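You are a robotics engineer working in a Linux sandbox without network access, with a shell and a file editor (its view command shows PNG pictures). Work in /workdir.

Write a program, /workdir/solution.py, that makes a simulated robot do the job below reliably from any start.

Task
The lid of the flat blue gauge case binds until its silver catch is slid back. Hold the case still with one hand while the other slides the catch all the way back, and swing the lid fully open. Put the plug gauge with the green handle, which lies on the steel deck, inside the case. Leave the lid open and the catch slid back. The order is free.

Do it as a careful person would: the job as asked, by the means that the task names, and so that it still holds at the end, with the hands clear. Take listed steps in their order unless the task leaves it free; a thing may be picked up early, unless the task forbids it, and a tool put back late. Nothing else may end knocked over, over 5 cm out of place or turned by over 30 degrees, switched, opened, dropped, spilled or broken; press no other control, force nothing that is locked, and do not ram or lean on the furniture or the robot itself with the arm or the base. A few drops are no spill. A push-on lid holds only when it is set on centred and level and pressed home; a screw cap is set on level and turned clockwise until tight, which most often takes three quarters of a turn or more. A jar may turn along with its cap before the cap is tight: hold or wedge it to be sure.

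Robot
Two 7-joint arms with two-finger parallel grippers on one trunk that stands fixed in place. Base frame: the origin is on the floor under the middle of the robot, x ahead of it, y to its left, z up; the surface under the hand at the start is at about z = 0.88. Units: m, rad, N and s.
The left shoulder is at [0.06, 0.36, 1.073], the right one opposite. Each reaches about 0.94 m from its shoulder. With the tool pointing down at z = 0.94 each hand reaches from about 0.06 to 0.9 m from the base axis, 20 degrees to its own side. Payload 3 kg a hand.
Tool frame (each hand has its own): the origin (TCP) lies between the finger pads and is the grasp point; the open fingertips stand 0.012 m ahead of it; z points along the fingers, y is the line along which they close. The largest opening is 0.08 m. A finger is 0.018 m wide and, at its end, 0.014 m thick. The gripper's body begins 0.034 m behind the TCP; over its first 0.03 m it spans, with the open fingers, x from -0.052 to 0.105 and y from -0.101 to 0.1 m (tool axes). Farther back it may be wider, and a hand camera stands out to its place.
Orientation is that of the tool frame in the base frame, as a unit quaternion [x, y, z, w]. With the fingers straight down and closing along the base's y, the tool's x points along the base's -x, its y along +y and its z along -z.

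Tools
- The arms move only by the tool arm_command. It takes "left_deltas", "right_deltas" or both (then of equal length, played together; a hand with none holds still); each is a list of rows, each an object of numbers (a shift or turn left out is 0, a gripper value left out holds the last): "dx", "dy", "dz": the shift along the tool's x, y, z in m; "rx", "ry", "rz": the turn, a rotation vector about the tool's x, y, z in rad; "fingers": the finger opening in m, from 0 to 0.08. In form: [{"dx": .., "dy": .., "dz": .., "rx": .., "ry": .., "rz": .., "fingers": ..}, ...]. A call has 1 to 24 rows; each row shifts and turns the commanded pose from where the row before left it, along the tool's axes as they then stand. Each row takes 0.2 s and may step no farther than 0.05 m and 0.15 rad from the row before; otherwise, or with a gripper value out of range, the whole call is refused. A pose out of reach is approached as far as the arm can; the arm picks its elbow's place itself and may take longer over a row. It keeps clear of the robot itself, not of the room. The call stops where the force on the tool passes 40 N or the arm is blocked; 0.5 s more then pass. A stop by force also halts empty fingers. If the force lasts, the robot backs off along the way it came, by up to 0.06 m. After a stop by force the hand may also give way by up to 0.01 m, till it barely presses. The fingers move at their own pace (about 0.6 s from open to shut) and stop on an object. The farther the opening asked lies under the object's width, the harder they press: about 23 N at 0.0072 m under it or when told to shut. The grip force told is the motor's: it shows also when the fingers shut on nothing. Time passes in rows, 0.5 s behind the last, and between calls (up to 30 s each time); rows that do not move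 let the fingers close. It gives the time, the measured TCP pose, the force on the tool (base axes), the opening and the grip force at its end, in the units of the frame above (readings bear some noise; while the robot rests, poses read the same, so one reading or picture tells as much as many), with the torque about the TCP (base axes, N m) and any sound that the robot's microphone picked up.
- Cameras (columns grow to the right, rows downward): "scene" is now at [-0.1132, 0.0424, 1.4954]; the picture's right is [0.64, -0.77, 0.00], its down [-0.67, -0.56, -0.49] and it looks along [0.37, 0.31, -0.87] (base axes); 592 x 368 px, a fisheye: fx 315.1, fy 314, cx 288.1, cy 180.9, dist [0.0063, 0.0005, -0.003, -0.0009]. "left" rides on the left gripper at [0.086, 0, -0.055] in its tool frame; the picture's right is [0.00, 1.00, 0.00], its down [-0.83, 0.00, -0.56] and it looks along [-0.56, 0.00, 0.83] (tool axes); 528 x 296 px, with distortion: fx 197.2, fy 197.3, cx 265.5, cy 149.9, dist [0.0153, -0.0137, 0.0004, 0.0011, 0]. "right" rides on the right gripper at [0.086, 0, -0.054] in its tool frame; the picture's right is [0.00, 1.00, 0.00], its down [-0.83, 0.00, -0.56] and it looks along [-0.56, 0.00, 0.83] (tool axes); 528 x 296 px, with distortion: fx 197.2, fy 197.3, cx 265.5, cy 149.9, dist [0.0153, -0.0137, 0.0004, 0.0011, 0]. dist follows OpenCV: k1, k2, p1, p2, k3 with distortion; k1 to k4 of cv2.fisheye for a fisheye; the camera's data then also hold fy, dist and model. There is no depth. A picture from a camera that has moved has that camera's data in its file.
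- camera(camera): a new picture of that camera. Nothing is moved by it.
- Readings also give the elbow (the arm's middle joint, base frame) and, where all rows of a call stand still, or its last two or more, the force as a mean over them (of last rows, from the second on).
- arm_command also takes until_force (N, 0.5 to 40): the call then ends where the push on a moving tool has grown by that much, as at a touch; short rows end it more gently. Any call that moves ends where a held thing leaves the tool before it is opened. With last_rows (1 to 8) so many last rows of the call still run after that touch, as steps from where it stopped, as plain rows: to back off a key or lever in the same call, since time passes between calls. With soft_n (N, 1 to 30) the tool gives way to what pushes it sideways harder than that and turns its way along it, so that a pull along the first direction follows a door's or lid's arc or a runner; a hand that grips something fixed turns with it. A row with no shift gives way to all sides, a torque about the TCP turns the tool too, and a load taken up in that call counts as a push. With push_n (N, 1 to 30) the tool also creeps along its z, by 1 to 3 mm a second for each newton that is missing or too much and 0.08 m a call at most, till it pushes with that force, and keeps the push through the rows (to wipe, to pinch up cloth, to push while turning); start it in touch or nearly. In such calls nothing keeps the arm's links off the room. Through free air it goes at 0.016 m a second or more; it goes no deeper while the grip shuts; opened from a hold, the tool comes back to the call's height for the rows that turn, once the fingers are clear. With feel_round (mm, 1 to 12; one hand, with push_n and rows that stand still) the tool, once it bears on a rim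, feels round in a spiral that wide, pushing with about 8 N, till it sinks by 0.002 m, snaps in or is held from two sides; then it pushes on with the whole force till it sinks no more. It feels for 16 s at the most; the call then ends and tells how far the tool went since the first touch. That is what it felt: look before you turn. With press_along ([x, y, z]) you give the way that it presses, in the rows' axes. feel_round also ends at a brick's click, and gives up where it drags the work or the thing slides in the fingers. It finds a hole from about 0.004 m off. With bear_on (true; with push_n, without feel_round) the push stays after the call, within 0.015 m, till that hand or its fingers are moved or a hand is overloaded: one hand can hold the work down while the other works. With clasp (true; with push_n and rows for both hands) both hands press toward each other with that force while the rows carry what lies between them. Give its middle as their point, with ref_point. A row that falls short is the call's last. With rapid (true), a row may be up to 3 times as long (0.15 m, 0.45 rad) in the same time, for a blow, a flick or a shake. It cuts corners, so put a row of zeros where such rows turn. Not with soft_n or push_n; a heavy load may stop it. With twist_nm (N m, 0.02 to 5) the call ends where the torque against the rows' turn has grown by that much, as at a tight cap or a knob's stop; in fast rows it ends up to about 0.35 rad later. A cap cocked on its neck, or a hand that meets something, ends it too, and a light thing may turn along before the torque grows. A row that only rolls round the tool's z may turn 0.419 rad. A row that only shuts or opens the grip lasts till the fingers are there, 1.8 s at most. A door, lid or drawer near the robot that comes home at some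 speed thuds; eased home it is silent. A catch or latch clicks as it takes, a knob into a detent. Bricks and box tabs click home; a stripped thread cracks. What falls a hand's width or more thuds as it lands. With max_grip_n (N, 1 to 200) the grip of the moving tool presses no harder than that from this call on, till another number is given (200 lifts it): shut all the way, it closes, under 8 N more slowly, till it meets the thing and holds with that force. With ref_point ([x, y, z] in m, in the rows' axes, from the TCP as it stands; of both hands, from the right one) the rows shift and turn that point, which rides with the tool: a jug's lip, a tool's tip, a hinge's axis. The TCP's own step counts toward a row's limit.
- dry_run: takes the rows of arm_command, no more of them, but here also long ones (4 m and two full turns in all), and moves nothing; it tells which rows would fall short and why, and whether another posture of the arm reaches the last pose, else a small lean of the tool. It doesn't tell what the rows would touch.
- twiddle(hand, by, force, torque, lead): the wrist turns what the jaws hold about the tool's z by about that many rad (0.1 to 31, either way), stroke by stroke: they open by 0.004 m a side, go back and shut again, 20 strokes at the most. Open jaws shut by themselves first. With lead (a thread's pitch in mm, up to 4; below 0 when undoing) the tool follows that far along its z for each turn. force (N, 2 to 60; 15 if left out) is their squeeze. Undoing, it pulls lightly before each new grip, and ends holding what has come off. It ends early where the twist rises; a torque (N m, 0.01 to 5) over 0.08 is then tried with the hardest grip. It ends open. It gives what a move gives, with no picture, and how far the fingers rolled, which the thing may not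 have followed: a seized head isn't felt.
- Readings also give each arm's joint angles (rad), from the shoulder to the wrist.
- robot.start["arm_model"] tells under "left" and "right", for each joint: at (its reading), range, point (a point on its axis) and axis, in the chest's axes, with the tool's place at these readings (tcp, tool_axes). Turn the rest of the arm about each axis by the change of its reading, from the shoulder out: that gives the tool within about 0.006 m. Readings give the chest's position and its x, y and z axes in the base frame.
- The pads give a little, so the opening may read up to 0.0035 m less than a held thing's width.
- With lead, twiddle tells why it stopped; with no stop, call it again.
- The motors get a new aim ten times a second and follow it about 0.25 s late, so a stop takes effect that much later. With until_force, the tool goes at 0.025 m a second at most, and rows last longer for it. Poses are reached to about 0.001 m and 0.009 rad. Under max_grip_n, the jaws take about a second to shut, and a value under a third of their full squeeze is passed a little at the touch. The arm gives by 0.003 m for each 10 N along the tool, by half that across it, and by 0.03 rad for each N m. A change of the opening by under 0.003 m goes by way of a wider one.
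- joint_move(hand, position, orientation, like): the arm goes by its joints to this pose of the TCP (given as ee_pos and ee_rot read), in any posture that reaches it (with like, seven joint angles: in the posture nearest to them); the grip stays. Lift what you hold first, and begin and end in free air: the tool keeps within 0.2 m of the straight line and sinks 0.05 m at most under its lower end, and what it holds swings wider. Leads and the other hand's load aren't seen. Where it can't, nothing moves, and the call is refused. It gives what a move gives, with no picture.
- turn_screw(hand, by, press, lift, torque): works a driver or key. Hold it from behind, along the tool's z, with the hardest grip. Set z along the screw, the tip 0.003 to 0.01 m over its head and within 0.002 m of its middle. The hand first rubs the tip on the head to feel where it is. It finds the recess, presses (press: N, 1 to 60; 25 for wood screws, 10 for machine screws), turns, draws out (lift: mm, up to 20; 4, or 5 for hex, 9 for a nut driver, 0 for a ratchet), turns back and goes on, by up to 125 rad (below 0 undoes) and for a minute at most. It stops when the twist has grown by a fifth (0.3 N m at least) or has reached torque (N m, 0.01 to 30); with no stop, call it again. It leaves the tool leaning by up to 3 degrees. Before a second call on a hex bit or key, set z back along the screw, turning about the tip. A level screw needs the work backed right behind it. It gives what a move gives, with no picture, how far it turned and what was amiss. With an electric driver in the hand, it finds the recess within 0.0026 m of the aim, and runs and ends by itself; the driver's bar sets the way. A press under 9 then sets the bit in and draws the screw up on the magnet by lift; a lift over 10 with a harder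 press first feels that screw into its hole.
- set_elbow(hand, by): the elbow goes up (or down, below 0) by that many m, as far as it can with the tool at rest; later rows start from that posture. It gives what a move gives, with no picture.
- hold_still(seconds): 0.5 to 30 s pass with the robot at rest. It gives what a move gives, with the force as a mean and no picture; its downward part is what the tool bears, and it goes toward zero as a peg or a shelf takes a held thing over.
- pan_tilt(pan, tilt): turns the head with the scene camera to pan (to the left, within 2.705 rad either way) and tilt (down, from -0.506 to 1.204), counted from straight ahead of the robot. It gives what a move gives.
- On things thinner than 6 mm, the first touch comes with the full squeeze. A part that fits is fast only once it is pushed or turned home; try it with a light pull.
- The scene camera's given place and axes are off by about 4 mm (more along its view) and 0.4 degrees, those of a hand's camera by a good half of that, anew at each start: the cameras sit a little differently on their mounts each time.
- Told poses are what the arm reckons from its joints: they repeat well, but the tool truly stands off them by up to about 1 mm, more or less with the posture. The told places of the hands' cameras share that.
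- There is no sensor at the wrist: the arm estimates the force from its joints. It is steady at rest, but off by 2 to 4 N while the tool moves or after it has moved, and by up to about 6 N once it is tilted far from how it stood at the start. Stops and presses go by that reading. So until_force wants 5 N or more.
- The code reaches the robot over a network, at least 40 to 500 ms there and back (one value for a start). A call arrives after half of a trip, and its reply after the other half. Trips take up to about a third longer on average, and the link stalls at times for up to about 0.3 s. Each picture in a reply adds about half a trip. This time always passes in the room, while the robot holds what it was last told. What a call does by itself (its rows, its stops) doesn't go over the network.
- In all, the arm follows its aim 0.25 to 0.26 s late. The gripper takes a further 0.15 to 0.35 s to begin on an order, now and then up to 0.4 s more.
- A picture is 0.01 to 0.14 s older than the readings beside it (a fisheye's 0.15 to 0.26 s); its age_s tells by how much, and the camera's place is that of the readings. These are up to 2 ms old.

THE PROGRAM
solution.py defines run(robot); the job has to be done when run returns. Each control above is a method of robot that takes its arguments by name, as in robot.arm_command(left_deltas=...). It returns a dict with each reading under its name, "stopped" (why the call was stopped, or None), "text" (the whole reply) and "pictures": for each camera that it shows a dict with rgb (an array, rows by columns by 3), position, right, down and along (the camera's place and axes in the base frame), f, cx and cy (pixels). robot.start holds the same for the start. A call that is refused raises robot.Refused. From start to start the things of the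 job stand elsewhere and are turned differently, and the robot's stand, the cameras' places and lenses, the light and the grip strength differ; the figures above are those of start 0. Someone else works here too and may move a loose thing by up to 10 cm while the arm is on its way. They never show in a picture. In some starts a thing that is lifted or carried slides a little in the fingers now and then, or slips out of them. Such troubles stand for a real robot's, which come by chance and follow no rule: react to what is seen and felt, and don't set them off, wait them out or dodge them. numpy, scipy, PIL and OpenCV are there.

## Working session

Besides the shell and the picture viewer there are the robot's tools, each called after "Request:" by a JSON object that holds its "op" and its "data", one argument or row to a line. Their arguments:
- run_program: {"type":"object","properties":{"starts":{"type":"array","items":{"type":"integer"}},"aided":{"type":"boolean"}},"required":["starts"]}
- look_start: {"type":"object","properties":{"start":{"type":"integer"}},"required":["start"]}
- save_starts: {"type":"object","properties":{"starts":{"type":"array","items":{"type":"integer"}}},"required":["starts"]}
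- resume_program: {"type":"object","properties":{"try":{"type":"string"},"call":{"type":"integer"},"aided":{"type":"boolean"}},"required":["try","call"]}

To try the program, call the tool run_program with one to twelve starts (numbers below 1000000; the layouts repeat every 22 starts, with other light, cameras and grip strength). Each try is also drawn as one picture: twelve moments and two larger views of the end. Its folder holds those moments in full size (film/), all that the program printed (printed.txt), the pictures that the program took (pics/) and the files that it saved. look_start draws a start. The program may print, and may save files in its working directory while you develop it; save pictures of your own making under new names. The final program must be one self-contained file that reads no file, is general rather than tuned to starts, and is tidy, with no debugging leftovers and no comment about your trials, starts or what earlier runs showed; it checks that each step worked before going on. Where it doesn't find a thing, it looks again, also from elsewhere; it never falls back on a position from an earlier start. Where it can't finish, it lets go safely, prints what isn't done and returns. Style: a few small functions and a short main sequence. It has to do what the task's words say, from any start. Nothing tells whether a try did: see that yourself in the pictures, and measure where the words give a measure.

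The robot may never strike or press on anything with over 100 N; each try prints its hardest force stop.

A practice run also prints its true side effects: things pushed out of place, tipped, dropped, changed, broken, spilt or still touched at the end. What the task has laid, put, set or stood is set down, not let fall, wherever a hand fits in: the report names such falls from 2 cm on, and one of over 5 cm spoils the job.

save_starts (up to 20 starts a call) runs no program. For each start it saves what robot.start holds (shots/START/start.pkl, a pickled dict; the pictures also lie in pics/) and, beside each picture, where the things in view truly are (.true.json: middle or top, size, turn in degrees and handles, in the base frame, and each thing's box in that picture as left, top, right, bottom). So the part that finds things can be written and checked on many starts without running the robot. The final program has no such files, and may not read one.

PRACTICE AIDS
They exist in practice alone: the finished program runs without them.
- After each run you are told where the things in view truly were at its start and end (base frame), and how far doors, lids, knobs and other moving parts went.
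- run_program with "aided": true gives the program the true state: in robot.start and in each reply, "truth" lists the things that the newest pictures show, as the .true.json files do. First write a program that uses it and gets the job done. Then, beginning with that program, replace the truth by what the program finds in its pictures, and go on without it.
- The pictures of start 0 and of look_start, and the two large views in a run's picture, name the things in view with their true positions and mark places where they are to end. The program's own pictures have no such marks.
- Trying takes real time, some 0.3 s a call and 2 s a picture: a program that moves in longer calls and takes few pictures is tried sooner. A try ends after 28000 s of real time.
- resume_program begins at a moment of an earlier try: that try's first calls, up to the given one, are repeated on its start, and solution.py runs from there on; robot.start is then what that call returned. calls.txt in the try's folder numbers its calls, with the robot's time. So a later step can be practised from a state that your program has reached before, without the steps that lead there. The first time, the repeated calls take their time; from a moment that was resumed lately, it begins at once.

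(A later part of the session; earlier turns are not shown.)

```bash
cd /workdir; sed -n 420,760p solution.py
```

```text
def lid_path(case, roll):
    """One slanted finger pad goes under the tongue of the lid as it stands, carries it up and pushes it home."""
    rotation = aim(case[2], 0.56, roll)
    to_tcp = -0.035 * aim(case[2], 0.56)[:, 0] - TIP * rotation[:, 2]
    swing = []
    for angle in np.linspace(max(np.degrees(case[3]) - 6, 0), 107, 19):
        edge = [np.interp(angle, [0, 30, 58, 75, 107], [0.0642, 0.0611, 0.06, 0.052, 0.045]), 0.003,
                np.interp(angle, [0, 30, 58], [RIM - 0.0046, RIM - 0.0012, RIM])]
        swing.append((at(case, on_lid(edge, np.radians(angle)) - [0.002, 0, 0]) + to_tcp, rotation))
    before = shifted(swing[0], 0.015 * turn("z", case[2])[:, 0])
    return [shifted(before, 0.12 * UP), before] + swing


def pull_path(spot, rotation, shift):
    """Shut fingers down onto a spot of the gauge and along the deck."""
    press = fingertips(spot, rotation)
    return [raised(backed(press, 0.07), HOVER), backed(press, 0.07), backed(press, 0.04), press, shifted(press, shift)]


def pick_path(gauge, heading):
    """Down around the gauge's middle, the hand along it and nearest to a heading, and up again."""
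    pick = at(gauge, MIDDLE) + (DECK + TIP + 0.002) * UP, aim(gauge[2] + np.pi * round((heading - gauge[2]) / np.pi))
    return [raised(pick, HOVER), pick, raised(pick, CARRY)]


def lay_path(case, side):
    """Down into the case, aslant behind the red gauge, where the hand clears the open lid."""
    lay = at(case, [-0.01, 0.04 * side, DECK + TIP + 0.005]), aim(case[2] + 0.54 * side)
    return [raised(lay, CARRY), lay]


def routes(lifted, arrived, case):
    """Ways to carry the gauge: straight, over the lid, in from the front or a side, and round the lid."""
    yield []
    yield [raised(lifted, 1.06), raised(arrived, 1.06)]
    for side in (1, -1):
        for x, y in ((0.13, 0.05), (0.06, 0.12), (0.03, 0.2)):
            yield [(at(case, [x, y * side, CARRY]), arrived[1])]
        bend = [(at(case, [x, y * side, CARRY]), aim(case[2] + side * np.pi / 2))
                for x, y in ((-0.26, 0.0), (-0.23, 0.112), (-0.15, 0.143), (0.03, 0.143))]
        yield from (bend[start:] for start in range(4))


def risk(path, rail):
    """A carry's length in cm, counting for more where a fall would end badly: high up or by the deck's edges."""
    x, _, z = np.array([position for position, _ in subdivide(path, 0.01)]).T
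    outside = np.maximum(x - rail + 0.04, 3 * (rail - DEPTH + 0.05 - x))
    return np.sum(1 + 20 * (z > CARRY + 0.005) + 100 * outside.clip(0))


# ---------------------------------------------------------------- choosing

def rate_holds(arms, case):
    """The merit of each choice of holding arm, its side and sliding arm, by ease and by room between the wrists."""
    merits = {}
    for (holder, slider), side in product(permutations(arms), (0, 1, -1)):
        hold_ease, holding = holder.plan(hold_path(case, side))
        slide_ease, sliding = slider.plan(catch_path(case))
        if min(hold_ease, slide_ease) > LEAST_EASE:
            room = cdist(holder.outline(holding[-1]), np.vstack([slider.outline(q) for q in sliding])).min() - 0.11
            merits[holder, side, slider] = min(hold_ease, slide_ease, 6 * room) + room
    check(merits, "the case is out of reach of both hands together")
    return merits


def plan_carry(arms, headings, gauge, case, walls):
    """The arm, its hand's heading and its safest path to take the gauge into the case, or None."""
    points, options, best, least = obstacles(case, *walls), [], None, np.inf
    for heading, side in product(headings, (1, -1)):
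        pick, lay = pick_path(gauge, heading), lay_path(case, side)
        paths = [pick + via + lay for via in routes(pick[-1], lay[0], case)]
        options += [(risk(path[1:], walls[0]), heading, path) for path in paths]
    for cost, heading, path in sorted(options, key=lambda option: option[0]):
        if cost < least and is_clear(path[:-1], points, PICKING_HAND):
            for arm in arms:
                ease = arm.plan(path)[0]
                if ease >= 0 and (total := cost + 300 * max(0.3 - ease, 0)) < least:
                    best, least = (arm, heading, path), total
    return best


def plan_pull(arms, gauge, case, walls):
    """The arm and the path that draw the gauge into the open or, if it is mostly in the case, off the walls."""
    points, middle = obstacles(case, *walls), at(gauge, MIDDLE)

    def merit(shift):
        end = middle + shift
        if depth(middle, case) > 0:
            room = min(depth(at(gauge, ENDS) + shift, case), 0.012)
        else:
            to_edge = end[0] - walls[0] + DEPTH - 0.02
            room = min(cdist([end[:2]], points[:, :2]).min(), *(walls - end[:2]), 2 * to_edge, 0.12)
        return room - 0.1 * np.linalg.norm(shift) - 0.05 * np.linalg.norm(end[:2] - case[:2])

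    shifts = [way * turn("z", hour * np.pi / 6)[:, 0] for hour in range(12) for way in (0.015, 0.03, 0.045, 0.06, 0.09)]
    spots = at(gauge, lattice((0, 0.02, -0.02, 0.04), (0, 0.005, -0.005, 0.009, -0.009), DECK + 0.016))
    headings = gauge[2] + np.radians([90, 270, 60, 240, 120, 300, 0, 180])
    for shift, lean, spot, heading in product(sorted(shifts, key=merit)[:-13:-1], (0, 0.5), spots, headings):
        path = pull_path(spot, aim(heading, lean), shift)
        if is_clear(path, points[points[:, 2] > RAIL], SHUT_HAND):
            for arm in arms:
                if arm.plan(path)[0] > 0.1:
                    return arm, path
    raise Trouble("no hand can get at the gauge")


# ---------------------------------------------------------------- the job

class Job:
    """The steps of the job, and what has last been seen of the case, the gauge and the walls about them."""

    def __init__(self, robot):
        self.robot, self.arms = robot, [Arm(robot, "left"), Arm(robot, "right")]
        self.case = self.gauge = self.walls = None
        self.chosen, self.failed = [], []

    def choose(self, merits):
        """The way of most merit; one that was part of a failed attempt counts for less."""
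        self.chosen.append(max(merits, key=lambda way: (1 + merits[way]) * 0.9 ** self.failed.count(way)))
        return self.chosen[-1]

    def clear_hands(self):
        for arm in self.arms:
            arm.withdraw()
        for arm in self.arms:
            arm.park()

    def look_down(self, spot):
        """A picture from straight above a spot, by the hand that gets there best."""
        arm, quarter = self.choose({(arm, quarter): arm.plan([overhead(spot, quarter * np.pi / 2)])[0]
                                    for arm, quarter in product(self.arms, range(4))})
        self.clear_hands()
        arm.begin([overhead(spot, quarter * np.pi / 2)])
        return arm.look()

    def views(self):
        """Pictures of the deck, from the head and then from the hands."""
        for pan in (0.1, 0.6, -0.4):
            self.robot.pan_tilt(pan=pan, tilt=0.85)
            yield View(self.robot.camera(camera="scene")["pictures"]["scene"])
        if self.case is not None:
            yield self.look_down(self.case)
        for y, x in product((0.1, -0.2, 0.4), (0.42, 0.56)):
            yield self.look_down([x, y])

    def survey(self):
        """Find everything afresh, looking from elsewhere for what is missing. The lid may hide the gauge."""
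        self.clear_hands()
        found = {}
        finders = {"rail": find_rail, "panel": find_panel, "case": lambda view: find_case(view, self.case),
                   "gauge": lambda view: find_gauge(view, found.get("rail", np.inf))}
        for view in self.views():
            for name, find in finders.items():
                if name not in found and (place := find(view)) is not None:
                    found[name] = place
            if len(found) == len(finders):
                break
        self.clear_hands()
        check(found.keys() >= {"rail", "panel", "case"}, "not found: " + ", ".join(finders.keys() - found.keys()))
        self.case, self.gauge, self.walls = found["case"], found.get("gauge"), np.array([found["rail"], found["panel"]])

    def see_case(self, view):
        """Correct the case's place from a close view."""
        case, match = fit_case(view, self.case)
        check(match > 0.55 and np.linalg.norm(case[:2] - self.case[:2]) < 0.035, "the case is not where it was")
        self.case = case
        return view

    def see_gauge(self, view, within=0.05):
        """Correct the gauge's place from a close view, and the walls', which were seen along with it."""
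        gauge = find_gauge(view, self.walls[0])
        check(gauge is not None and np.linalg.norm(gauge[:2] - self.gauge[:2]) < within, "the gauge has moved")
        self.walls += gauge[:2] - self.gauge[:2]
        self.gauge = gauge

    def inspect(self):
        """Look at the gauge, and the case if it is near, from above; tell how deep in the case the gauge lies."""
        view = self.look_down(self.gauge)
        self.see_gauge(view)
        if depth(at(self.gauge, MIDDLE), self.case) > -0.09:
            self.see_case(view)
        return depth(at(self.gauge, ENDS), self.case)

    def hold_case(self, arm, side):
        """Press the case onto the deck with shut fingers, and keep pressing."""
        arm.grip(0)
        arm.begin(hold_path(self.case, side))
        self.see_case(arm.look())
        arm.move([raised(hold_path(self.case, side)[1], 0.98)])
        self.see_case(arm.look())
        touch = hold_path(self.case, side)[1]
        arm.move([shifted(touch, 0.015 * UP)])
        arm.ease(touch)
        arm.command([{}] * 6, bear_on=True, **arm.pressing(18))
        check(abs(arm.pose[0][2] - touch[0][2]) < 0.012 and arm.read("force")[2] > 9, "the case is not held")

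    def slide_catch(self):
        """One hand holds the case while the other pushes the catch to its stop."""
        holder, side, slider = self.choose(rate_holds(self.arms, self.case))
        self.hold_case(holder, side)
        slider.grip(0.025)
        slider.begin(catch_path(self.case))
        view = self.see_case(slider.look())
        hover, astride, past = catch_path(self.case, find_catch(view, self.case))
        slider.move([backed(astride, 0.02)])
        check(slider.ease(astride), "something is in the way at the catch")
        slider.follow([past], 0.0019, until_force=9)
        slider.grip(0.04)
        slider.move([backed(slider.pose, 0.04), hover])
        view = self.see_case(slider.look())
        check(find_catch(view, self.case) > TRAVEL - 0.002, "the catch is not all the way back")

    def pull_gauge(self):
        """Draw the gauge out of a tight spot under the fingertips."""
        self.inspect()
        arm, (*approach, press, end) = plan_pull(self.arms, self.gauge, self.case, self.walls)
        self.clear_hands()
        arm.grip(0)
        arm.begin(approach + [press, end])
        arm.move(approach[1:])
        arm.ease(press)
        arm.command([{}] * 3, **arm.pressing(8))
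        check(arm.pose[0][2] > press[0][2] - 0.009, "the fingertips missed the gauge")
        arm.follow([shifted(arm.pose, end[0] - press[0])], 0.005, **arm.pressing(8))

    def find_way(self, arms, headings):
        """A plan to take the gauge into the open case; where there is none, the gauge is drawn out instead."""
        plan = plan_carry(arms, headings, self.gauge, self.case, self.walls)
        if not plan:
            self.pull_gauge()
        check(plan, "the gauge lay in a tight spot")
        return plan

    def free_gauge(self):
        """Make sure that some hand can take the gauge once the lid stands open."""
        check(self.gauge is not None, "not found: gauge")
        return self.find_way(self.arms, self.gauge[2] + np.array([0, np.pi]))

    def open_lid(self):
        """Lift the lid by its tongue and swing it back to its stop."""
        arm, roll = self.choose({(arm, roll): arm.plan(lid_path(self.case, roll))[0]
                                 for arm, roll in product(self.arms, (np.pi / 2, -np.pi / 2))})
        arm.grip(0.07)
        arm.begin(lid_path(self.case, roll))
        self.see_case(arm.look())
        arm.move([shifted(lid_path(self.case, roll)[1], 0.043 * UP)])
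        self.see_case(arm.look())
        _, before, under, *swing = lid_path(self.case, roll)
        arm.move([shifted(before, 0.012 * UP)])
        check(arm.ease(before), "something is in the way before the lid")
        arm.move([under], 0.004)
        self.case[3] = OPEN
        arm.move(swing)
        clear = shifted(swing[-1], 0.012 * turn("z", self.case[2])[:, 0])
        arm.move([clear], 0.003)
        arm.move([backed(clear, 0.07)])
        case, match = fit_case(arm.look(), self.case)
        check(match > 0.72 and is_open(case), "the lid is not fully open")

    def grasp_gauge(self):
        """Take the gauge by its middle; tell the arm and the path on into the case."""
        arm, heading, path = self.free_gauge()
        self.clear_hands()
        arm.grip(0.03)
        arm.begin(path)
        for height, within in ((CARRY, 0.05), (0.92, 0.01)):
            self.see_gauge(arm.look(), within)
            _, pick, *carry = self.find_way([arm], [heading])[-1]
            arm.move([raised(pick, arm.pose[0][2]), raised(pick, height)])
        if not arm.ease(pick):
            self.pull_gauge()
            raise Trouble("the fingers did not get down around the gauge")
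        check(0.008 < arm.grip(0) < 0.018, "the fingers missed the gauge")
        return arm, pick, carry

    def carry_gauge(self):
        """Lay the gauge in the case; whatever happens, let go of it only when it is down."""
        arm, pick, (*carry, lay) = self.grasp_gauge()
        try:
            arm.move(carry, 0.02)
            arm.move([raised(lay, 0.928)])
            arm.ease(lay)
            if arm.pose[0][2] > lay[0][2] + 0.011:
                arm.move(carry[::-1], 0.02)
                raise Trouble("the gauge did not go down into the case")
        finally:
            if arm.read("gripper_width") > 0.005 and arm.pose[0][2] > lay[0][2] + 0.011:
                arm.ease(raised(arm.pose, pick[0][2]))
            arm.grip(0.02)
        self.gauge[:2] = lay[0][:2]

    def stow_gauge(self):
        """Get the gauge into the open case from wherever it lies, and see that it is wholly inside."""
        self.see_case(self.look_down(self.case))
        if not is_open(self.case):
            self.clear_hands()
            self.open_lid()
            raise Trouble("the lid had to be opened again")
        check(self.gauge is not None, "not found: gauge")
        if depth(at(self.gauge, MIDDLE), self.case) < -0.04 or self.inspect() < 0.003:
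            if depth(at(self.gauge, MIDDLE), self.case) > 0:
                self.pull_gauge()
            else:
                self.carry_gauge()
            check(self.inspect() >= 0.003, "the gauge does not lie wholly in the case")
        check(is_open(self.case), "the lid did not stay open")

    def attempt(self, *actions):
        """Do the actions in turn, afresh if one goes wrong; tell whether they are done."""
        for _ in range(10):
            self.chosen = []
            try:
                for action in actions:
                    action()
                return True
            except (Trouble, self.robot.Refused) as trouble:
                print(f"{action.__name__}: {trouble}")
                self.failed += self.chosen
        return False


def run(robot):
    job = Job(robot)
    steps = [job.slide_catch, job.free_gauge, job.open_lid, job.stow_gauge]
    while steps and job.attempt(job.survey, steps[0]):
        steps.pop(0)
    if not job.attempt(job.clear_hands):
        steps.append(job.clear_hands)
    undone = ", ".join(step.__name__.replace("_", " ") for step in steps)
    print(f"Not done: {undone}." if undone else "Done.")
```

Request:
{"op": "run_program", "data": {
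  "starts": [200,201,202,203,204,205,206,207,208,209,210,211]
}}

```text
start 200: the program ran to its end; ended at 123 s after 69 calls; force stops 0; side effects: none; picture: runs/039_start200/film.png
truly, at the start (base frame, m): blue gauge case middle [0.495, -0.184, 0.894], turned -165.0 degrees; gauge case catch middle [0.427, -0.202, 0.905], slid to 0.0 (shut 0.0, open 0.022); gauge case lid middle [0.494, -0.186, 0.913], turned to -0.0 degrees (shut 0.0, open 105.0); green plug gauge middle [0.609, 0.236, 0.887], turned 11.0 degrees
truly, at the end (base frame, m): blue gauge case middle [0.499, -0.182, 0.894], turned -168.0 degrees; gauge case catch middle [0.426, -0.175, 0.905], slid to 0.022 (shut 0.0, open 0.022); gauge case lid middle [0.584, -0.165, 0.971], turned to 105.0 degrees (shut 0.0, open 105.0); green plug gauge middle [0.496, -0.136, 0.89], turned 72.0 degrees; belt emergency stop middle [0.505, 0.64, 0.961], slid to 0.0 (shut 0.0, open 0.008); belt speed dial middle [0.595, 0.64, 0.946], turned to 0.0 degrees (shut -90.0, open 90.0); right lane switch middle [0.595, 0.735, 0.943], turned to 0.0 degrees (shut -45.0, open 45.0)
truly, parts that move: gauge case catch slides from 0 (shut) to 22 (open) mm: 0 at the start, 0 to 22 on the way, 22 at the end; gauge case lid turns from 0 (shut) to 105 (open) degrees: -0 at the start, -0 to 105 on the way, 105 at the end; belt emergency stop slides from 0 (shut) to 8 (open) mm: 0 at the start, 0 to 0 on the way, 0 at the end; belt speed dial turns from -90 (shut) to 90 (open) degrees: 0 at the start, 0 to 0 on the way, 0 at the end; right lane switch turns from -45 (shut) to 45 (open) degrees: 0 at the start, 0 to 0 on the way, 0 at the end
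Done.

start 201: the program ran to its end; ended at 124 s after 67 calls; force stops 0; side effects: none; picture: runs/039_start201/film.png
truly, at the start (base frame, m): blue gauge case middle [0.46, -0.063, 0.894], turned 101.0 degrees; gauge case catch middle [0.447, 0.006, 0.905], slid to 0.0 (shut 0.0, open 0.022); gauge case lid middle [0.459, -0.062, 0.913], turned to -0.0 degrees (shut 0.0, open 105.0); green plug gauge middle [0.484, 0.082, 0.887], turned 125.0 degrees; empty graphite tray middle [0.718, -0.22, 0.883], turned -180.0 degrees
truly, at the end (base frame, m): blue gauge case middle [0.465, -0.069, 0.894], turned 99.0 degrees; gauge case catch middle [0.477, 0.004, 0.905], slid to 0.022 (shut 0.0, open 0.022); gauge case lid middle [0.477, -0.154, 0.972], turned to 104.5 degrees (shut 0.0, open 105.0); green plug gauge middle [0.43, -0.083, 0.89], turned 40.0 degrees; belt emergency stop middle [0.405, 0.64, 0.961], slid to 0.0 (shut 0.0, open 0.008); belt speed dial middle [0.495, 0.64, 0.946], turned to 0.0 degrees (shut -90.0, open 90.0); right lane switch middle [0.495, 0.735, 0.943], turned to 0.0 degrees (shut -45.0, open 45.0); left lane switch middle [0.495, 0.815, 0.943], turned to 0.0 degrees (shut -45.0, open 45.0)
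truly, parts that move: gauge case catch slides from 0 (shut) to 22 (open) mm: 0 at the start, 0 to 22 on the way, 22 at the end; gauge case lid turns from 0 (shut) to 105 (open) degrees: -0 at the start, -0 to 104.5 on the way, 104.5 at the end; belt emergency stop slides from 0 (shut) to 8 (open) mm: 0 at the start, 0 to 0 on the way, 0 at the end; belt speed dial turns from -90 (shut) to 90 (open) degrees: 0 at the start, 0 to 0 on the way, 0 at the end; right lane switch turns from -45 (shut) to 45 (open) degrees: 0 at the start, 0 to 0 on the way, 0 at the end; left lane switch turns from -45 (shut) to 45 (open) degrees: 0 at the start, 0 to 0 on the way, 0 at the end
Done.

start 202: the program ran to its end; ended at 142 s after 68 calls; force stops 0; side effects: none; picture: runs/039_start202/film.png
truly, at the start (base frame, m): blue gauge case middle [0.547, -0.09, 0.894], turned 143.0 degrees; gauge case catch middle [0.491, -0.048, 0.905], slid to 0.0 (shut 0.0, open 0.022); gauge case lid middle [0.546, -0.09, 0.913], turned to -0.0 degrees (shut 0.0, open 105.0); green plug gauge middle [0.62, 0.336, 0.887], turned -2.0 degrees; empty graphite tray middle [0.818, -0.22, 0.883], turned -180.0 degrees
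truly, at the end (base frame, m): blue gauge case middle [0.556, -0.095, 0.894], turned 143.0 degrees; gauge case catch middle [0.514, -0.035, 0.905], slid to 0.022 (shut 0.0, open 0.022); gauge case lid middle [0.624, -0.148, 0.971], turned to 104.9 degrees (shut 0.0, open 105.0); green plug gauge middle [0.592, -0.066, 0.89], turned 23.0 degrees; belt emergency stop middle [0.505, 0.64, 0.961], slid to 0.0 (shut 0.0, open 0.008); belt speed dial middle [0.595, 0.64, 0.946], turned to 0.0 degrees (shut -90.0, open 90.0); right lane switch middle [0.595, 0.735, 0.943], turned to 0.0 degrees (shut -45.0, open 45.0)
truly, parts that move: gauge case catch slides from 0 (shut) to 22 (open) mm: 0 at the start, 0 to 22 on the way, 22 at the end; gauge case lid turns from 0 (shut) to 105 (open) degrees: -0 at the start, -0 to 104.9 on the way, 104.9 at the end; belt emergency stop slides from 0 (shut) to 8 (open) mm: 0 at the start, 0 to 0 on the way, 0 at the end; belt speed dial turns from -90 (shut) to 90 (open) degrees: 0 at the start, 0 to 0 on the way, 0 at the end; right lane switch turns from -45 (shut) to 45 (open) degrees: 0 at the start, 0 to 0 on the way, 0 at the end
Done.

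start 203: the program ran to its end; ended at 165 s after 82 calls; force stops 0; side effects: none; picture: runs/039_start203/film.png
truly, at the start (base frame, m): blue gauge case middle [0.488, -0.029, 0.894], turned 113.0 degrees; gauge case catch middle [0.46, 0.035, 0.905], slid to 0.0 (shut 0.0, open 0.022); gauge case lid middle [0.486, -0.028, 0.913], turned to -0.0 degrees (shut 0.0, open 105.0); green plug gauge middle [0.543, 0.563, 0.887], turned 19.0 degrees; empty graphite tray middle [0.818, -0.17, 0.883], turned -180.0 degrees
truly, at the end (base frame, m): blue gauge case middle [0.493, -0.036, 0.894], turned 112.0 degrees; gauge case lid middle [0.525, -0.117, 0.971], turned to 105.0 degrees (shut 0.0, open 105.0); green plug gauge middle [0.459, -0.061, 0.89], turned -127.0 degrees; belt emergency stop middle [0.505, 0.69, 0.961], slid to 0.0 (shut 0.0, open 0.008); belt speed dial middle [0.595, 0.69, 0.946], turned to 0.0 degrees (shut -90.0, open 90.0); right lane switch middle [0.595, 0.785, 0.943], turned to 0.0 degrees (shut -45.0, open 45.0)
truly, parts that move: gauge case catch slides from 0 (shut) to 22 (open) mm: 0 at the start, 0 to 22 on the way, 22 at the end; gauge case lid turns from 0 (shut) to 105 (open) degrees: -0 at the start, -0 to 105 on the way, 105 at the end; belt emergency stop slides from 0 (shut) to 8 (open) mm: 0 at the start, 0 to 0 on the way, 0 at the end; belt speed dial turns from -90 (shut) to 90 (open) degrees: 0 at the start, 0 to 0 on the way, 0 at the end; right lane switch turns from -45 (shut) to 45 (open) degrees: 0 at the start, 0 to 0 on the way, 0 at the end; left lane switch turns from -45 (shut) to 45 (open) degrees: 0 at the start, 0 to 0 on the way, 0 at the end
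stow_gauge: the gauge has moved
Done.

start 204: the program ran to its end; ended at 138 s after 68 calls; force stops 0; side effects: none; picture: runs/039_start204/film.png
truly, at the start (base frame, m): blue gauge case middle [0.543, -0.186, 0.894], turned 121.0 degrees; gauge case catch middle [0.508, -0.126, 0.905], slid to 0.0 (shut 0.0, open 0.022); gauge case lid middle [0.542, -0.185, 0.913], turned to -0.0 degrees (shut 0.0, open 105.0); green plug gauge middle [0.534, 0.1, 0.887], turned -69.0 degrees
truly, at the end (base frame, m): blue gauge case middle [0.55, -0.193, 0.894], turned 119.0 degrees; gauge case catch middle [0.535, -0.121, 0.905], slid to 0.022 (shut 0.0, open 0.022); gauge case lid middle [0.592, -0.269, 0.971], turned to 104.9 degrees (shut 0.0, open 105.0); green plug gauge middle [0.589, -0.179, 0.89], turned -3.0 degrees; belt emergency stop middle [0.505, 0.74, 0.961], slid to 0.0 (shut 0.0, open 0.008); belt speed dial middle [0.595, 0.74, 0.946], turned to 0.0 degrees (shut -90.0, open 90.0)
truly, parts that move: gauge case catch slides from 0 (shut) to 22 (open) mm: 0 at the start, 0 to 22 on the way, 22 at the end; gauge case lid turns from 0 (shut) to 105 (open) degrees: -0 at the start, -0 to 104.9 on the way, 104.9 at the end; belt emergency stop slides from 0 (shut) to 8 (open) mm: 0 at the start, 0 to 0 on the way, 0 at the end; belt speed dial turns from -90 (shut) to 90 (open) degrees: 0 at the start, 0 to 0 on the way, 0 at the end
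Done.

start 205: the program ran to its end; ended at 125 s after 67 calls; force stops 0; side effects: none; picture: runs/039_start205/film.png
truly, at the start (base frame, m): blue gauge case middle [0.595, -0.098, 0.894], turned -179.0 degrees; gauge case catch middle [0.525, -0.099, 0.905], slid to 0.0 (shut 0.0, open 0.022); gauge case lid middle [0.594, -0.099, 0.913], turned to -0.0 degrees (shut 0.0, open 105.0); green plug gauge middle [0.633, 0.187, 0.887], turned 151.0 degrees
truly, at the end (base frame, m): blue gauge case middle [0.604, -0.096, 0.894], turned 179.0 degrees; gauge case catch middle [0.534, -0.073, 0.905], slid to 0.022 (shut 0.0, open 0.022); gauge case lid middle [0.69, -0.098, 0.971], turned to 105.0 degrees (shut 0.0, open 105.0); green plug gauge middle [0.611, -0.057, 0.89], turned 58.0 degrees; belt emergency stop middle [0.505, 0.69, 0.961], slid to 0.0 (shut 0.0, open 0.008); belt speed dial middle [0.595, 0.69, 0.946], turned to 0.0 degrees (shut -90.0, open 90.0); right lane switch middle [0.595, 0.785, 0.943], turned to 0.0 degrees (shut -45.0, open 45.0)
truly, parts that move: gauge case catch slides from 0 (shut) to 22 (open) mm: 0 at the start, 0 to 22 on the way, 22 at the end; gauge case lid turns from 0 (shut) to 105 (open) degrees: -0 at the start, -0 to 105 on the way, 105 at the end; belt emergency stop slides from 0 (shut) to 8 (open) mm: 0 at the start, 0 to 0 on the way, 0 at the end; belt speed dial turns from -90 (shut) to 90 (open) degrees: 0 at the start, 0 to 0 on the way, 0 at the end; right lane switch turns from -45 (shut) to 45 (open) degrees: 0 at the start, 0 to 0 on the way, 0 at the end
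Done.

start 206: the program ran to its end; ended at 168 s after 81 calls; force stops 0; side effects: none; picture: runs/039_start206/film.png
truly, at the start (base frame, m): blue gauge case middle [0.433, 0.2, 0.894], turned -129.0 degrees; gauge case catch middle [0.39, 0.146, 0.905], slid to 0.0 (shut 0.0, open 0.022); gauge case lid middle [0.433, 0.199, 0.913], turned to -0.0 degrees (shut 0.0, open 105.0); green plug gauge middle [0.608, 0.166, 0.887], turned 145.0 degrees; belt emergency stop middle [0.455, 0.74, 0.961], slid to 0.0 (shut 0.0, open 0.008); belt speed dial middle [0.545, 0.74, 0.946], turned to 0.0 degrees (shut -90.0, open 90.0); empty graphite tray middle [0.768, -0.12, 0.883], turned -180.0 degrees
truly, at the end (base frame, m): blue gauge case middle [0.437, 0.206, 0.894], turned -131.0 degrees; gauge case catch middle [0.374, 0.168, 0.905], slid to 0.022 (shut 0.0, open 0.022); gauge case lid middle [0.494, 0.271, 0.971], turned to 104.7 degrees (shut 0.0, open 105.0); green plug gauge middle [0.471, 0.187, 0.89], turned 169.0 degrees; belt emergency stop middle [0.455, 0.74, 0.961], slid to 0.0 (shut 0.0, open 0.008); belt speed dial middle [0.545, 0.74, 0.946], turned to 0.0 degrees (shut -90.0, open 90.0); right lane switch middle [0.545, 0.835, 0.943], turned to 0.0 degrees (shut -45.0, open 45.0)
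truly, parts that move: gauge case catch slides from 0 (shut) to 22 (open) mm: 0 at the start, 0 to 22 on the way, 22 at the end; gauge case lid turns from 0 (shut) to 105 (open) degrees: -0 at the start, -0 to 104.7 on the way, 104.7 at the end; belt emergency stop slides from 0 (shut) to 8 (open) mm: 0 at the start, 0 to 0 on the way, 0 at the end; belt speed dial turns from -90 (shut) to 90 (open) degrees: 0 at the start, 0 to 0 on the way, 0 at the end; right lane switch turns from -45 (shut) to 45 (open) degrees: 0 at the start, 0 to 0 on the way, 0 at the end
free_gauge: the gauge lay in a tight spot
Done.

start 207: the program ran to its end; ended at 161 s after 81 calls; force stops 0; side effects: none; picture: runs/039_start207/film.png
truly, at the start (base frame, m): blue gauge case middle [0.46, -0.189, 0.894], turned 114.0 degrees; gauge case catch middle [0.431, -0.125, 0.905], slid to 0.0 (shut 0.0, open 0.022); gauge case lid middle [0.458, -0.188, 0.913], turned to -0.0 degrees (shut 0.0, open 105.0); green plug gauge middle [0.424, 0.15, 0.887], turned 166.0 degrees
truly, at the end (base frame, m): blue gauge case middle [0.466, -0.195, 0.894], turned 112.0 degrees; gauge case catch middle [0.46, -0.122, 0.905], slid to 0.022 (shut 0.0, open 0.022); gauge case lid middle [0.497, -0.276, 0.971], turned to 105.0 degrees (shut 0.0, open 105.0); green plug gauge middle [0.51, -0.193, 0.89], turned -9.0 degrees; belt emergency stop middle [0.455, 0.69, 0.961], slid to 0.0 (shut 0.0, open 0.008); belt speed dial middle [0.545, 0.69, 0.946], turned to 0.0 degrees (shut -90.0, open 90.0); right lane switch middle [0.545, 0.785, 0.943], turned to 0.0 degrees (shut -45.0, open 45.0)
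truly, parts that move: gauge case catch slides from 0 (shut) to 22 (open) mm: 0 at the start, 0 to 22 on the way, 22 at the end; gauge case lid turns from 0 (shut) to 105 (open) degrees: -0 at the start, -0 to 105 on the way, 105 at the end; belt emergency stop slides from 0 (shut) to 8 (open) mm: 0 at the start, 0 to 0 on the way, 0 at the end; belt speed dial turns from -90 (shut) to 90 (open) degrees: 0 at the start, 0 to 0 on the way, 0 at the end; right lane switch turns from -45 (shut) to 45 (open) degrees: 0 at the start, 0 to 0 on the way, 0 at the end
stow_gauge: the gauge has moved
Done.

start 208: the program ran to its end; ended at 137 s after 67 calls; force stops 0; side effects: none; picture: runs/039_start208/film.png
truly, at the start (base frame, m): blue gauge case middle [0.475, -0.029, 0.894], turned 35.0 degrees; gauge case catch middle [0.532, 0.012, 0.905], slid to 0.0 (shut 0.0, open 0.022); gauge case lid middle [0.475, -0.027, 0.913], turned to -0.0 degrees (shut 0.0, open 105.0); green plug gauge middle [0.517, 0.187, 0.887], turned 77.0 degrees; empty graphite tray middle [0.718, -0.12, 0.883], turned -180.0 degrees
truly, at the end (base frame, m): blue gauge case middle [0.474, -0.033, 0.894], turned 33.0 degrees; gauge case catch middle [0.545, -0.014, 0.905], slid to 0.022 (shut 0.0, open 0.022); gauge case lid middle [0.401, -0.08, 0.971], turned to 104.8 degrees (shut 0.0, open 105.0); green plug gauge middle [0.444, -0.002, 0.89], turned -26.0 degrees; belt emergency stop middle [0.405, 0.74, 0.961], slid to 0.0 (shut 0.0, open 0.008); belt speed dial middle [0.495, 0.74, 0.946], turned to 0.0 degrees (shut -90.0, open 90.0); right lane switch middle [0.495, 0.835, 0.943], turned to 0.0 degrees (shut -45.0, open 45.0)
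truly, parts that move: gauge case catch slides from 0 (shut) to 22 (open) mm: 0 at the start, 0 to 22 on the way, 22 at the end; gauge case lid turns from 0 (shut) to 105 (open) degrees: -0 at the start, -0 to 104.8 on the way, 104.8 at the end; belt emergency stop slides from 0 (shut) to 8 (open) mm: 0 at the start, 0 to 0 on the way, 0 at the end; belt speed dial turns from -90 (shut) to 90 (open) degrees: 0 at the start, 0 to 0 on the way, 0 at the end; right lane switch turns from -45 (shut) to 45 (open) degrees: 0 at the start, 0 to 0 on the way, 0 at the end
Done.

start 209: the program ran to its end; ended at 156 s after 82 calls; force stops 0; side effects: none; picture: runs/039_start209/film.png
truly, at the start (base frame, m): blue gauge case middle [0.518, -0.03, 0.894], turned 108.0 degrees; gauge case catch middle [0.496, 0.036, 0.905], slid to 0.0 (shut 0.0, open 0.022); gauge case lid middle [0.517, -0.029, 0.913], turned to -0.0 degrees (shut 0.0, open 105.0); green plug gauge middle [0.47, 0.226, 0.887], turned -13.0 degrees; empty graphite tray middle [0.818, -0.12, 0.883], turned -180.0 degrees
truly, at the end (base frame, m): blue gauge case middle [0.524, -0.035, 0.894], turned 106.0 degrees; gauge case catch middle [0.525, 0.038, 0.905], slid to 0.022 (shut 0.0, open 0.022); gauge case lid middle [0.548, -0.118, 0.971], turned to 105.0 degrees (shut 0.0, open 105.0); green plug gauge middle [0.568, -0.034, 0.89], turned -15.0 degrees; belt emergency stop middle [0.505, 0.74, 0.961], slid to 0.0 (shut 0.0, open 0.008); belt speed dial middle [0.595, 0.74, 0.946], turned to 0.0 degrees (shut -90.0, open 90.0)
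truly, parts that move: gauge case catch slides from 0 (shut) to 22 (open) mm: 0 at the start, 0 to 22 on the way, 22 at the end; gauge case lid turns from 0 (shut) to 105 (open) degrees: -0 at the start, -0 to 105 on the way, 105 at the end; belt emergency stop slides from 0 (shut) to 8 (open) mm: 0 at the start, 0 to 0 on the way, 0 at the end; belt speed dial turns from -90 (shut) to 90 (open) degrees: 0 at the start, 0 to 0 on the way, 0 at the end
stow_gauge: the gauge has moved
Done.

start 210: the program ran to its end; ended at 152 s after 67 calls; force stops 0; side effects: none; picture: runs/039_start210/film.png
truly, at the start (base frame, m): blue gauge case middle [0.436, -0.38, 0.894], turned 135.0 degrees; gauge case catch middle [0.387, -0.331, 0.905], slid to 0.0 (shut 0.0, open 0.022); gauge case lid middle [0.435, -0.38, 0.913], turned to -0.0 degrees (shut 0.0, open 105.0); green plug gauge middle [0.39, -0.002, 0.887], turned -77.0 degrees; empty graphite tray middle [0.768, -0.17, 0.883], turned -180.0 degrees
truly, at the end (base frame, m): blue gauge case middle [0.444, -0.388, 0.894], turned 135.0 degrees; gauge case catch middle [0.411, -0.323, 0.905], slid to 0.022 (shut 0.0, open 0.022); gauge case lid middle [0.505, -0.45, 0.971], turned to 104.9 degrees (shut 0.0, open 105.0); green plug gauge middle [0.475, -0.368, 0.89], turned -166.0 degrees; belt emergency stop middle [0.455, 0.69, 0.961], slid to 0.0 (shut 0.0, open 0.008); belt speed dial middle [0.545, 0.69, 0.946], turned to 0.0 degrees (shut -90.0, open 90.0); red plug gauge middle [0.425, -0.368, 0.89], turned 135.0 degrees; right lane switch middle [0.545, 0.785, 0.943], turned to 0.0 degrees (shut -45.0, open 45.0)
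truly, parts that move: gauge case catch slides from 0 (shut) to 22 (open) mm: 0 at the start, 0 to 22 on the way, 22 at the end; gauge case lid turns from 0 (shut) to 105 (open) degrees: -0 at the start, -0 to 104.9 on the way, 104.9 at the end; belt emergency stop slides from 0 (shut) to 8 (open) mm: 0 at the start, 0 to 0 on the way, 0 at the end; belt speed dial turns from -90 (shut) to 90 (open) degrees: 0 at the start, 0 to 0 on the way, 0 at the end; right lane switch turns from -45 (shut) to 45 (open) degrees: 0 at the start, 0 to 0 on the way, 0 at the end
Done.

start 211: the program ran to its end; ended at 139 s after 71 calls; force stops 0; side effects: none; picture: runs/039_start211/film.png
truly, at the start (base frame, m): blue gauge case middle [0.461, -0.099, 0.894], turned -2.0 degrees; gauge case catch middle [0.531, -0.101, 0.905], slid to 0.0 (shut 0.0, open 0.022); gauge case lid middle [0.462, -0.098, 0.913], turned to -0.0 degrees (shut 0.0, open 105.0); green plug gauge middle [0.528, 0.17, 0.887], turned 168.0 degrees
truly, at the end (base frame, m): blue gauge case middle [0.452, -0.102, 0.894], turned -2.0 degrees; gauge case catch middle [0.521, -0.127, 0.905], slid to 0.022 (shut 0.0, open 0.022); gauge case lid middle [0.366, -0.098, 0.972], turned to 104.2 degrees (shut 0.0, open 105.0); green plug gauge middle [0.443, -0.056, 0.89], turned -62.0 degrees; belt emergency stop middle [0.505, 0.64, 0.961], slid to 0.0 (shut 0.0, open 0.008); belt speed dial middle [0.595, 0.64, 0.946], turned to 0.0 degrees (shut -90.0, open 90.0); right lane switch middle [0.595, 0.735, 0.943], turned to 0.0 degrees (shut -45.0, open 45.0)
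truly, parts that move: gauge case catch slides from 0 (shut) to 22 (open) mm: 0 at the start, 0 to 22 on the way, 22 at the end; gauge case lid turns from 0 (shut) to 105 (open) degrees: -0 at the start, -0 to 104.2 on the way, 104.2 at the end; belt emergency stop slides from 0 (shut) to 8 (open) mm: 0 at the start, 0 to 0 on the way, 0 at the end; belt speed dial turns from -90 (shut) to 90 (open) degrees: 0 at the start, 0 to 0 on the way, 0 at the end; right lane switch turns from -45 (shut) to 45 (open) degrees: 0 at the start, 0 to 0 on the way, 0 at the end
Done.
```

```bash
cd /workdir; cp solution.py old/solution_039.py; ls runs/039_start203 runs/039_start203/film runs/039_start203/pics; cat runs/039_start203/calls.txt | cut -c1-200 | sed -n 45,90p; python3 -c "
from PIL import Image
im=Image.open('runs/039_start203/film.png'); print(im.size)"
```

```text
runs/039_start203:
calls.txt
film
film.png
pics
printed.txt
solution.py

runs/039_start203/film:
00_0s.png
01_7s.png
02_25s.png
03_39s.png
04_54s.png
05_68s.png
06_82s.png
07_93s.png
08_109s.png
09_129s.png
10_154s.png
11_165s.png

runs/039_start203/pics:
000_left.json
000_left.png
000_right.json
000_right.png
000_scene.json
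000_scene.png
006_scene.json
006_scene.png
010_right.json
010_right.png
012_right.json
012_right.png
020_left.json
020_left.png
027_left.json
027_left.png
036_scene.json
036_scene.png
038_scene.json
038_scene.png
042_right.json
042_right.png
044_right.json
044_right.png
053_right.json
053_right.png
058_scene.json
058_scene.png
061_left.json
061_left.png
066_left.json
066_left.png
069_left.json
069_left.png
075_scene.json
075_scene.png
077_right.json
077_right.png
082_left.json
082_left.png
085_left.json
085_left.png
101_right.json
101_right.png
45 80.2 s joint_move
46 81.4 s pan_tilt
47 81.7 s camera
48 87.3 s joint_move
49 87.5 s camera
50 92.7 s joint_move
51 94.2 s arm_command
52 97.3 s joint_move
53 97.5 s camera
54 101.1 s arm_command
55 101.3 s camera
56 102.9 s arm_command
57 104.4 s arm_command
58 107.5 s joint_move
59 108.8 s pan_tilt
60 109.0 s camera
61 114.5 s joint_move
62 114.7 s camera
63 120.0 s joint_move
64 121.1 s arm_command
65 124.5 s joint_move
66 124.8 s camera
67 128.6 s arm_command
68 128.8 s camera
69 131.4 s arm_command
70 133.9 s arm_command
71 135.5 s arm_command
72 141.0 s arm_command
73 145.6 s arm_command
74 146.5 s arm_command
75 149.4 s arm_command
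76 151.1 s arm_command
77 152.5 s arm_command
78 154.2 s arm_command
79 157.2 s joint_move
80 160.9 s joint_move
81 161.1 s camera
82 165.2 s joint_move
(1280, 1000)
```

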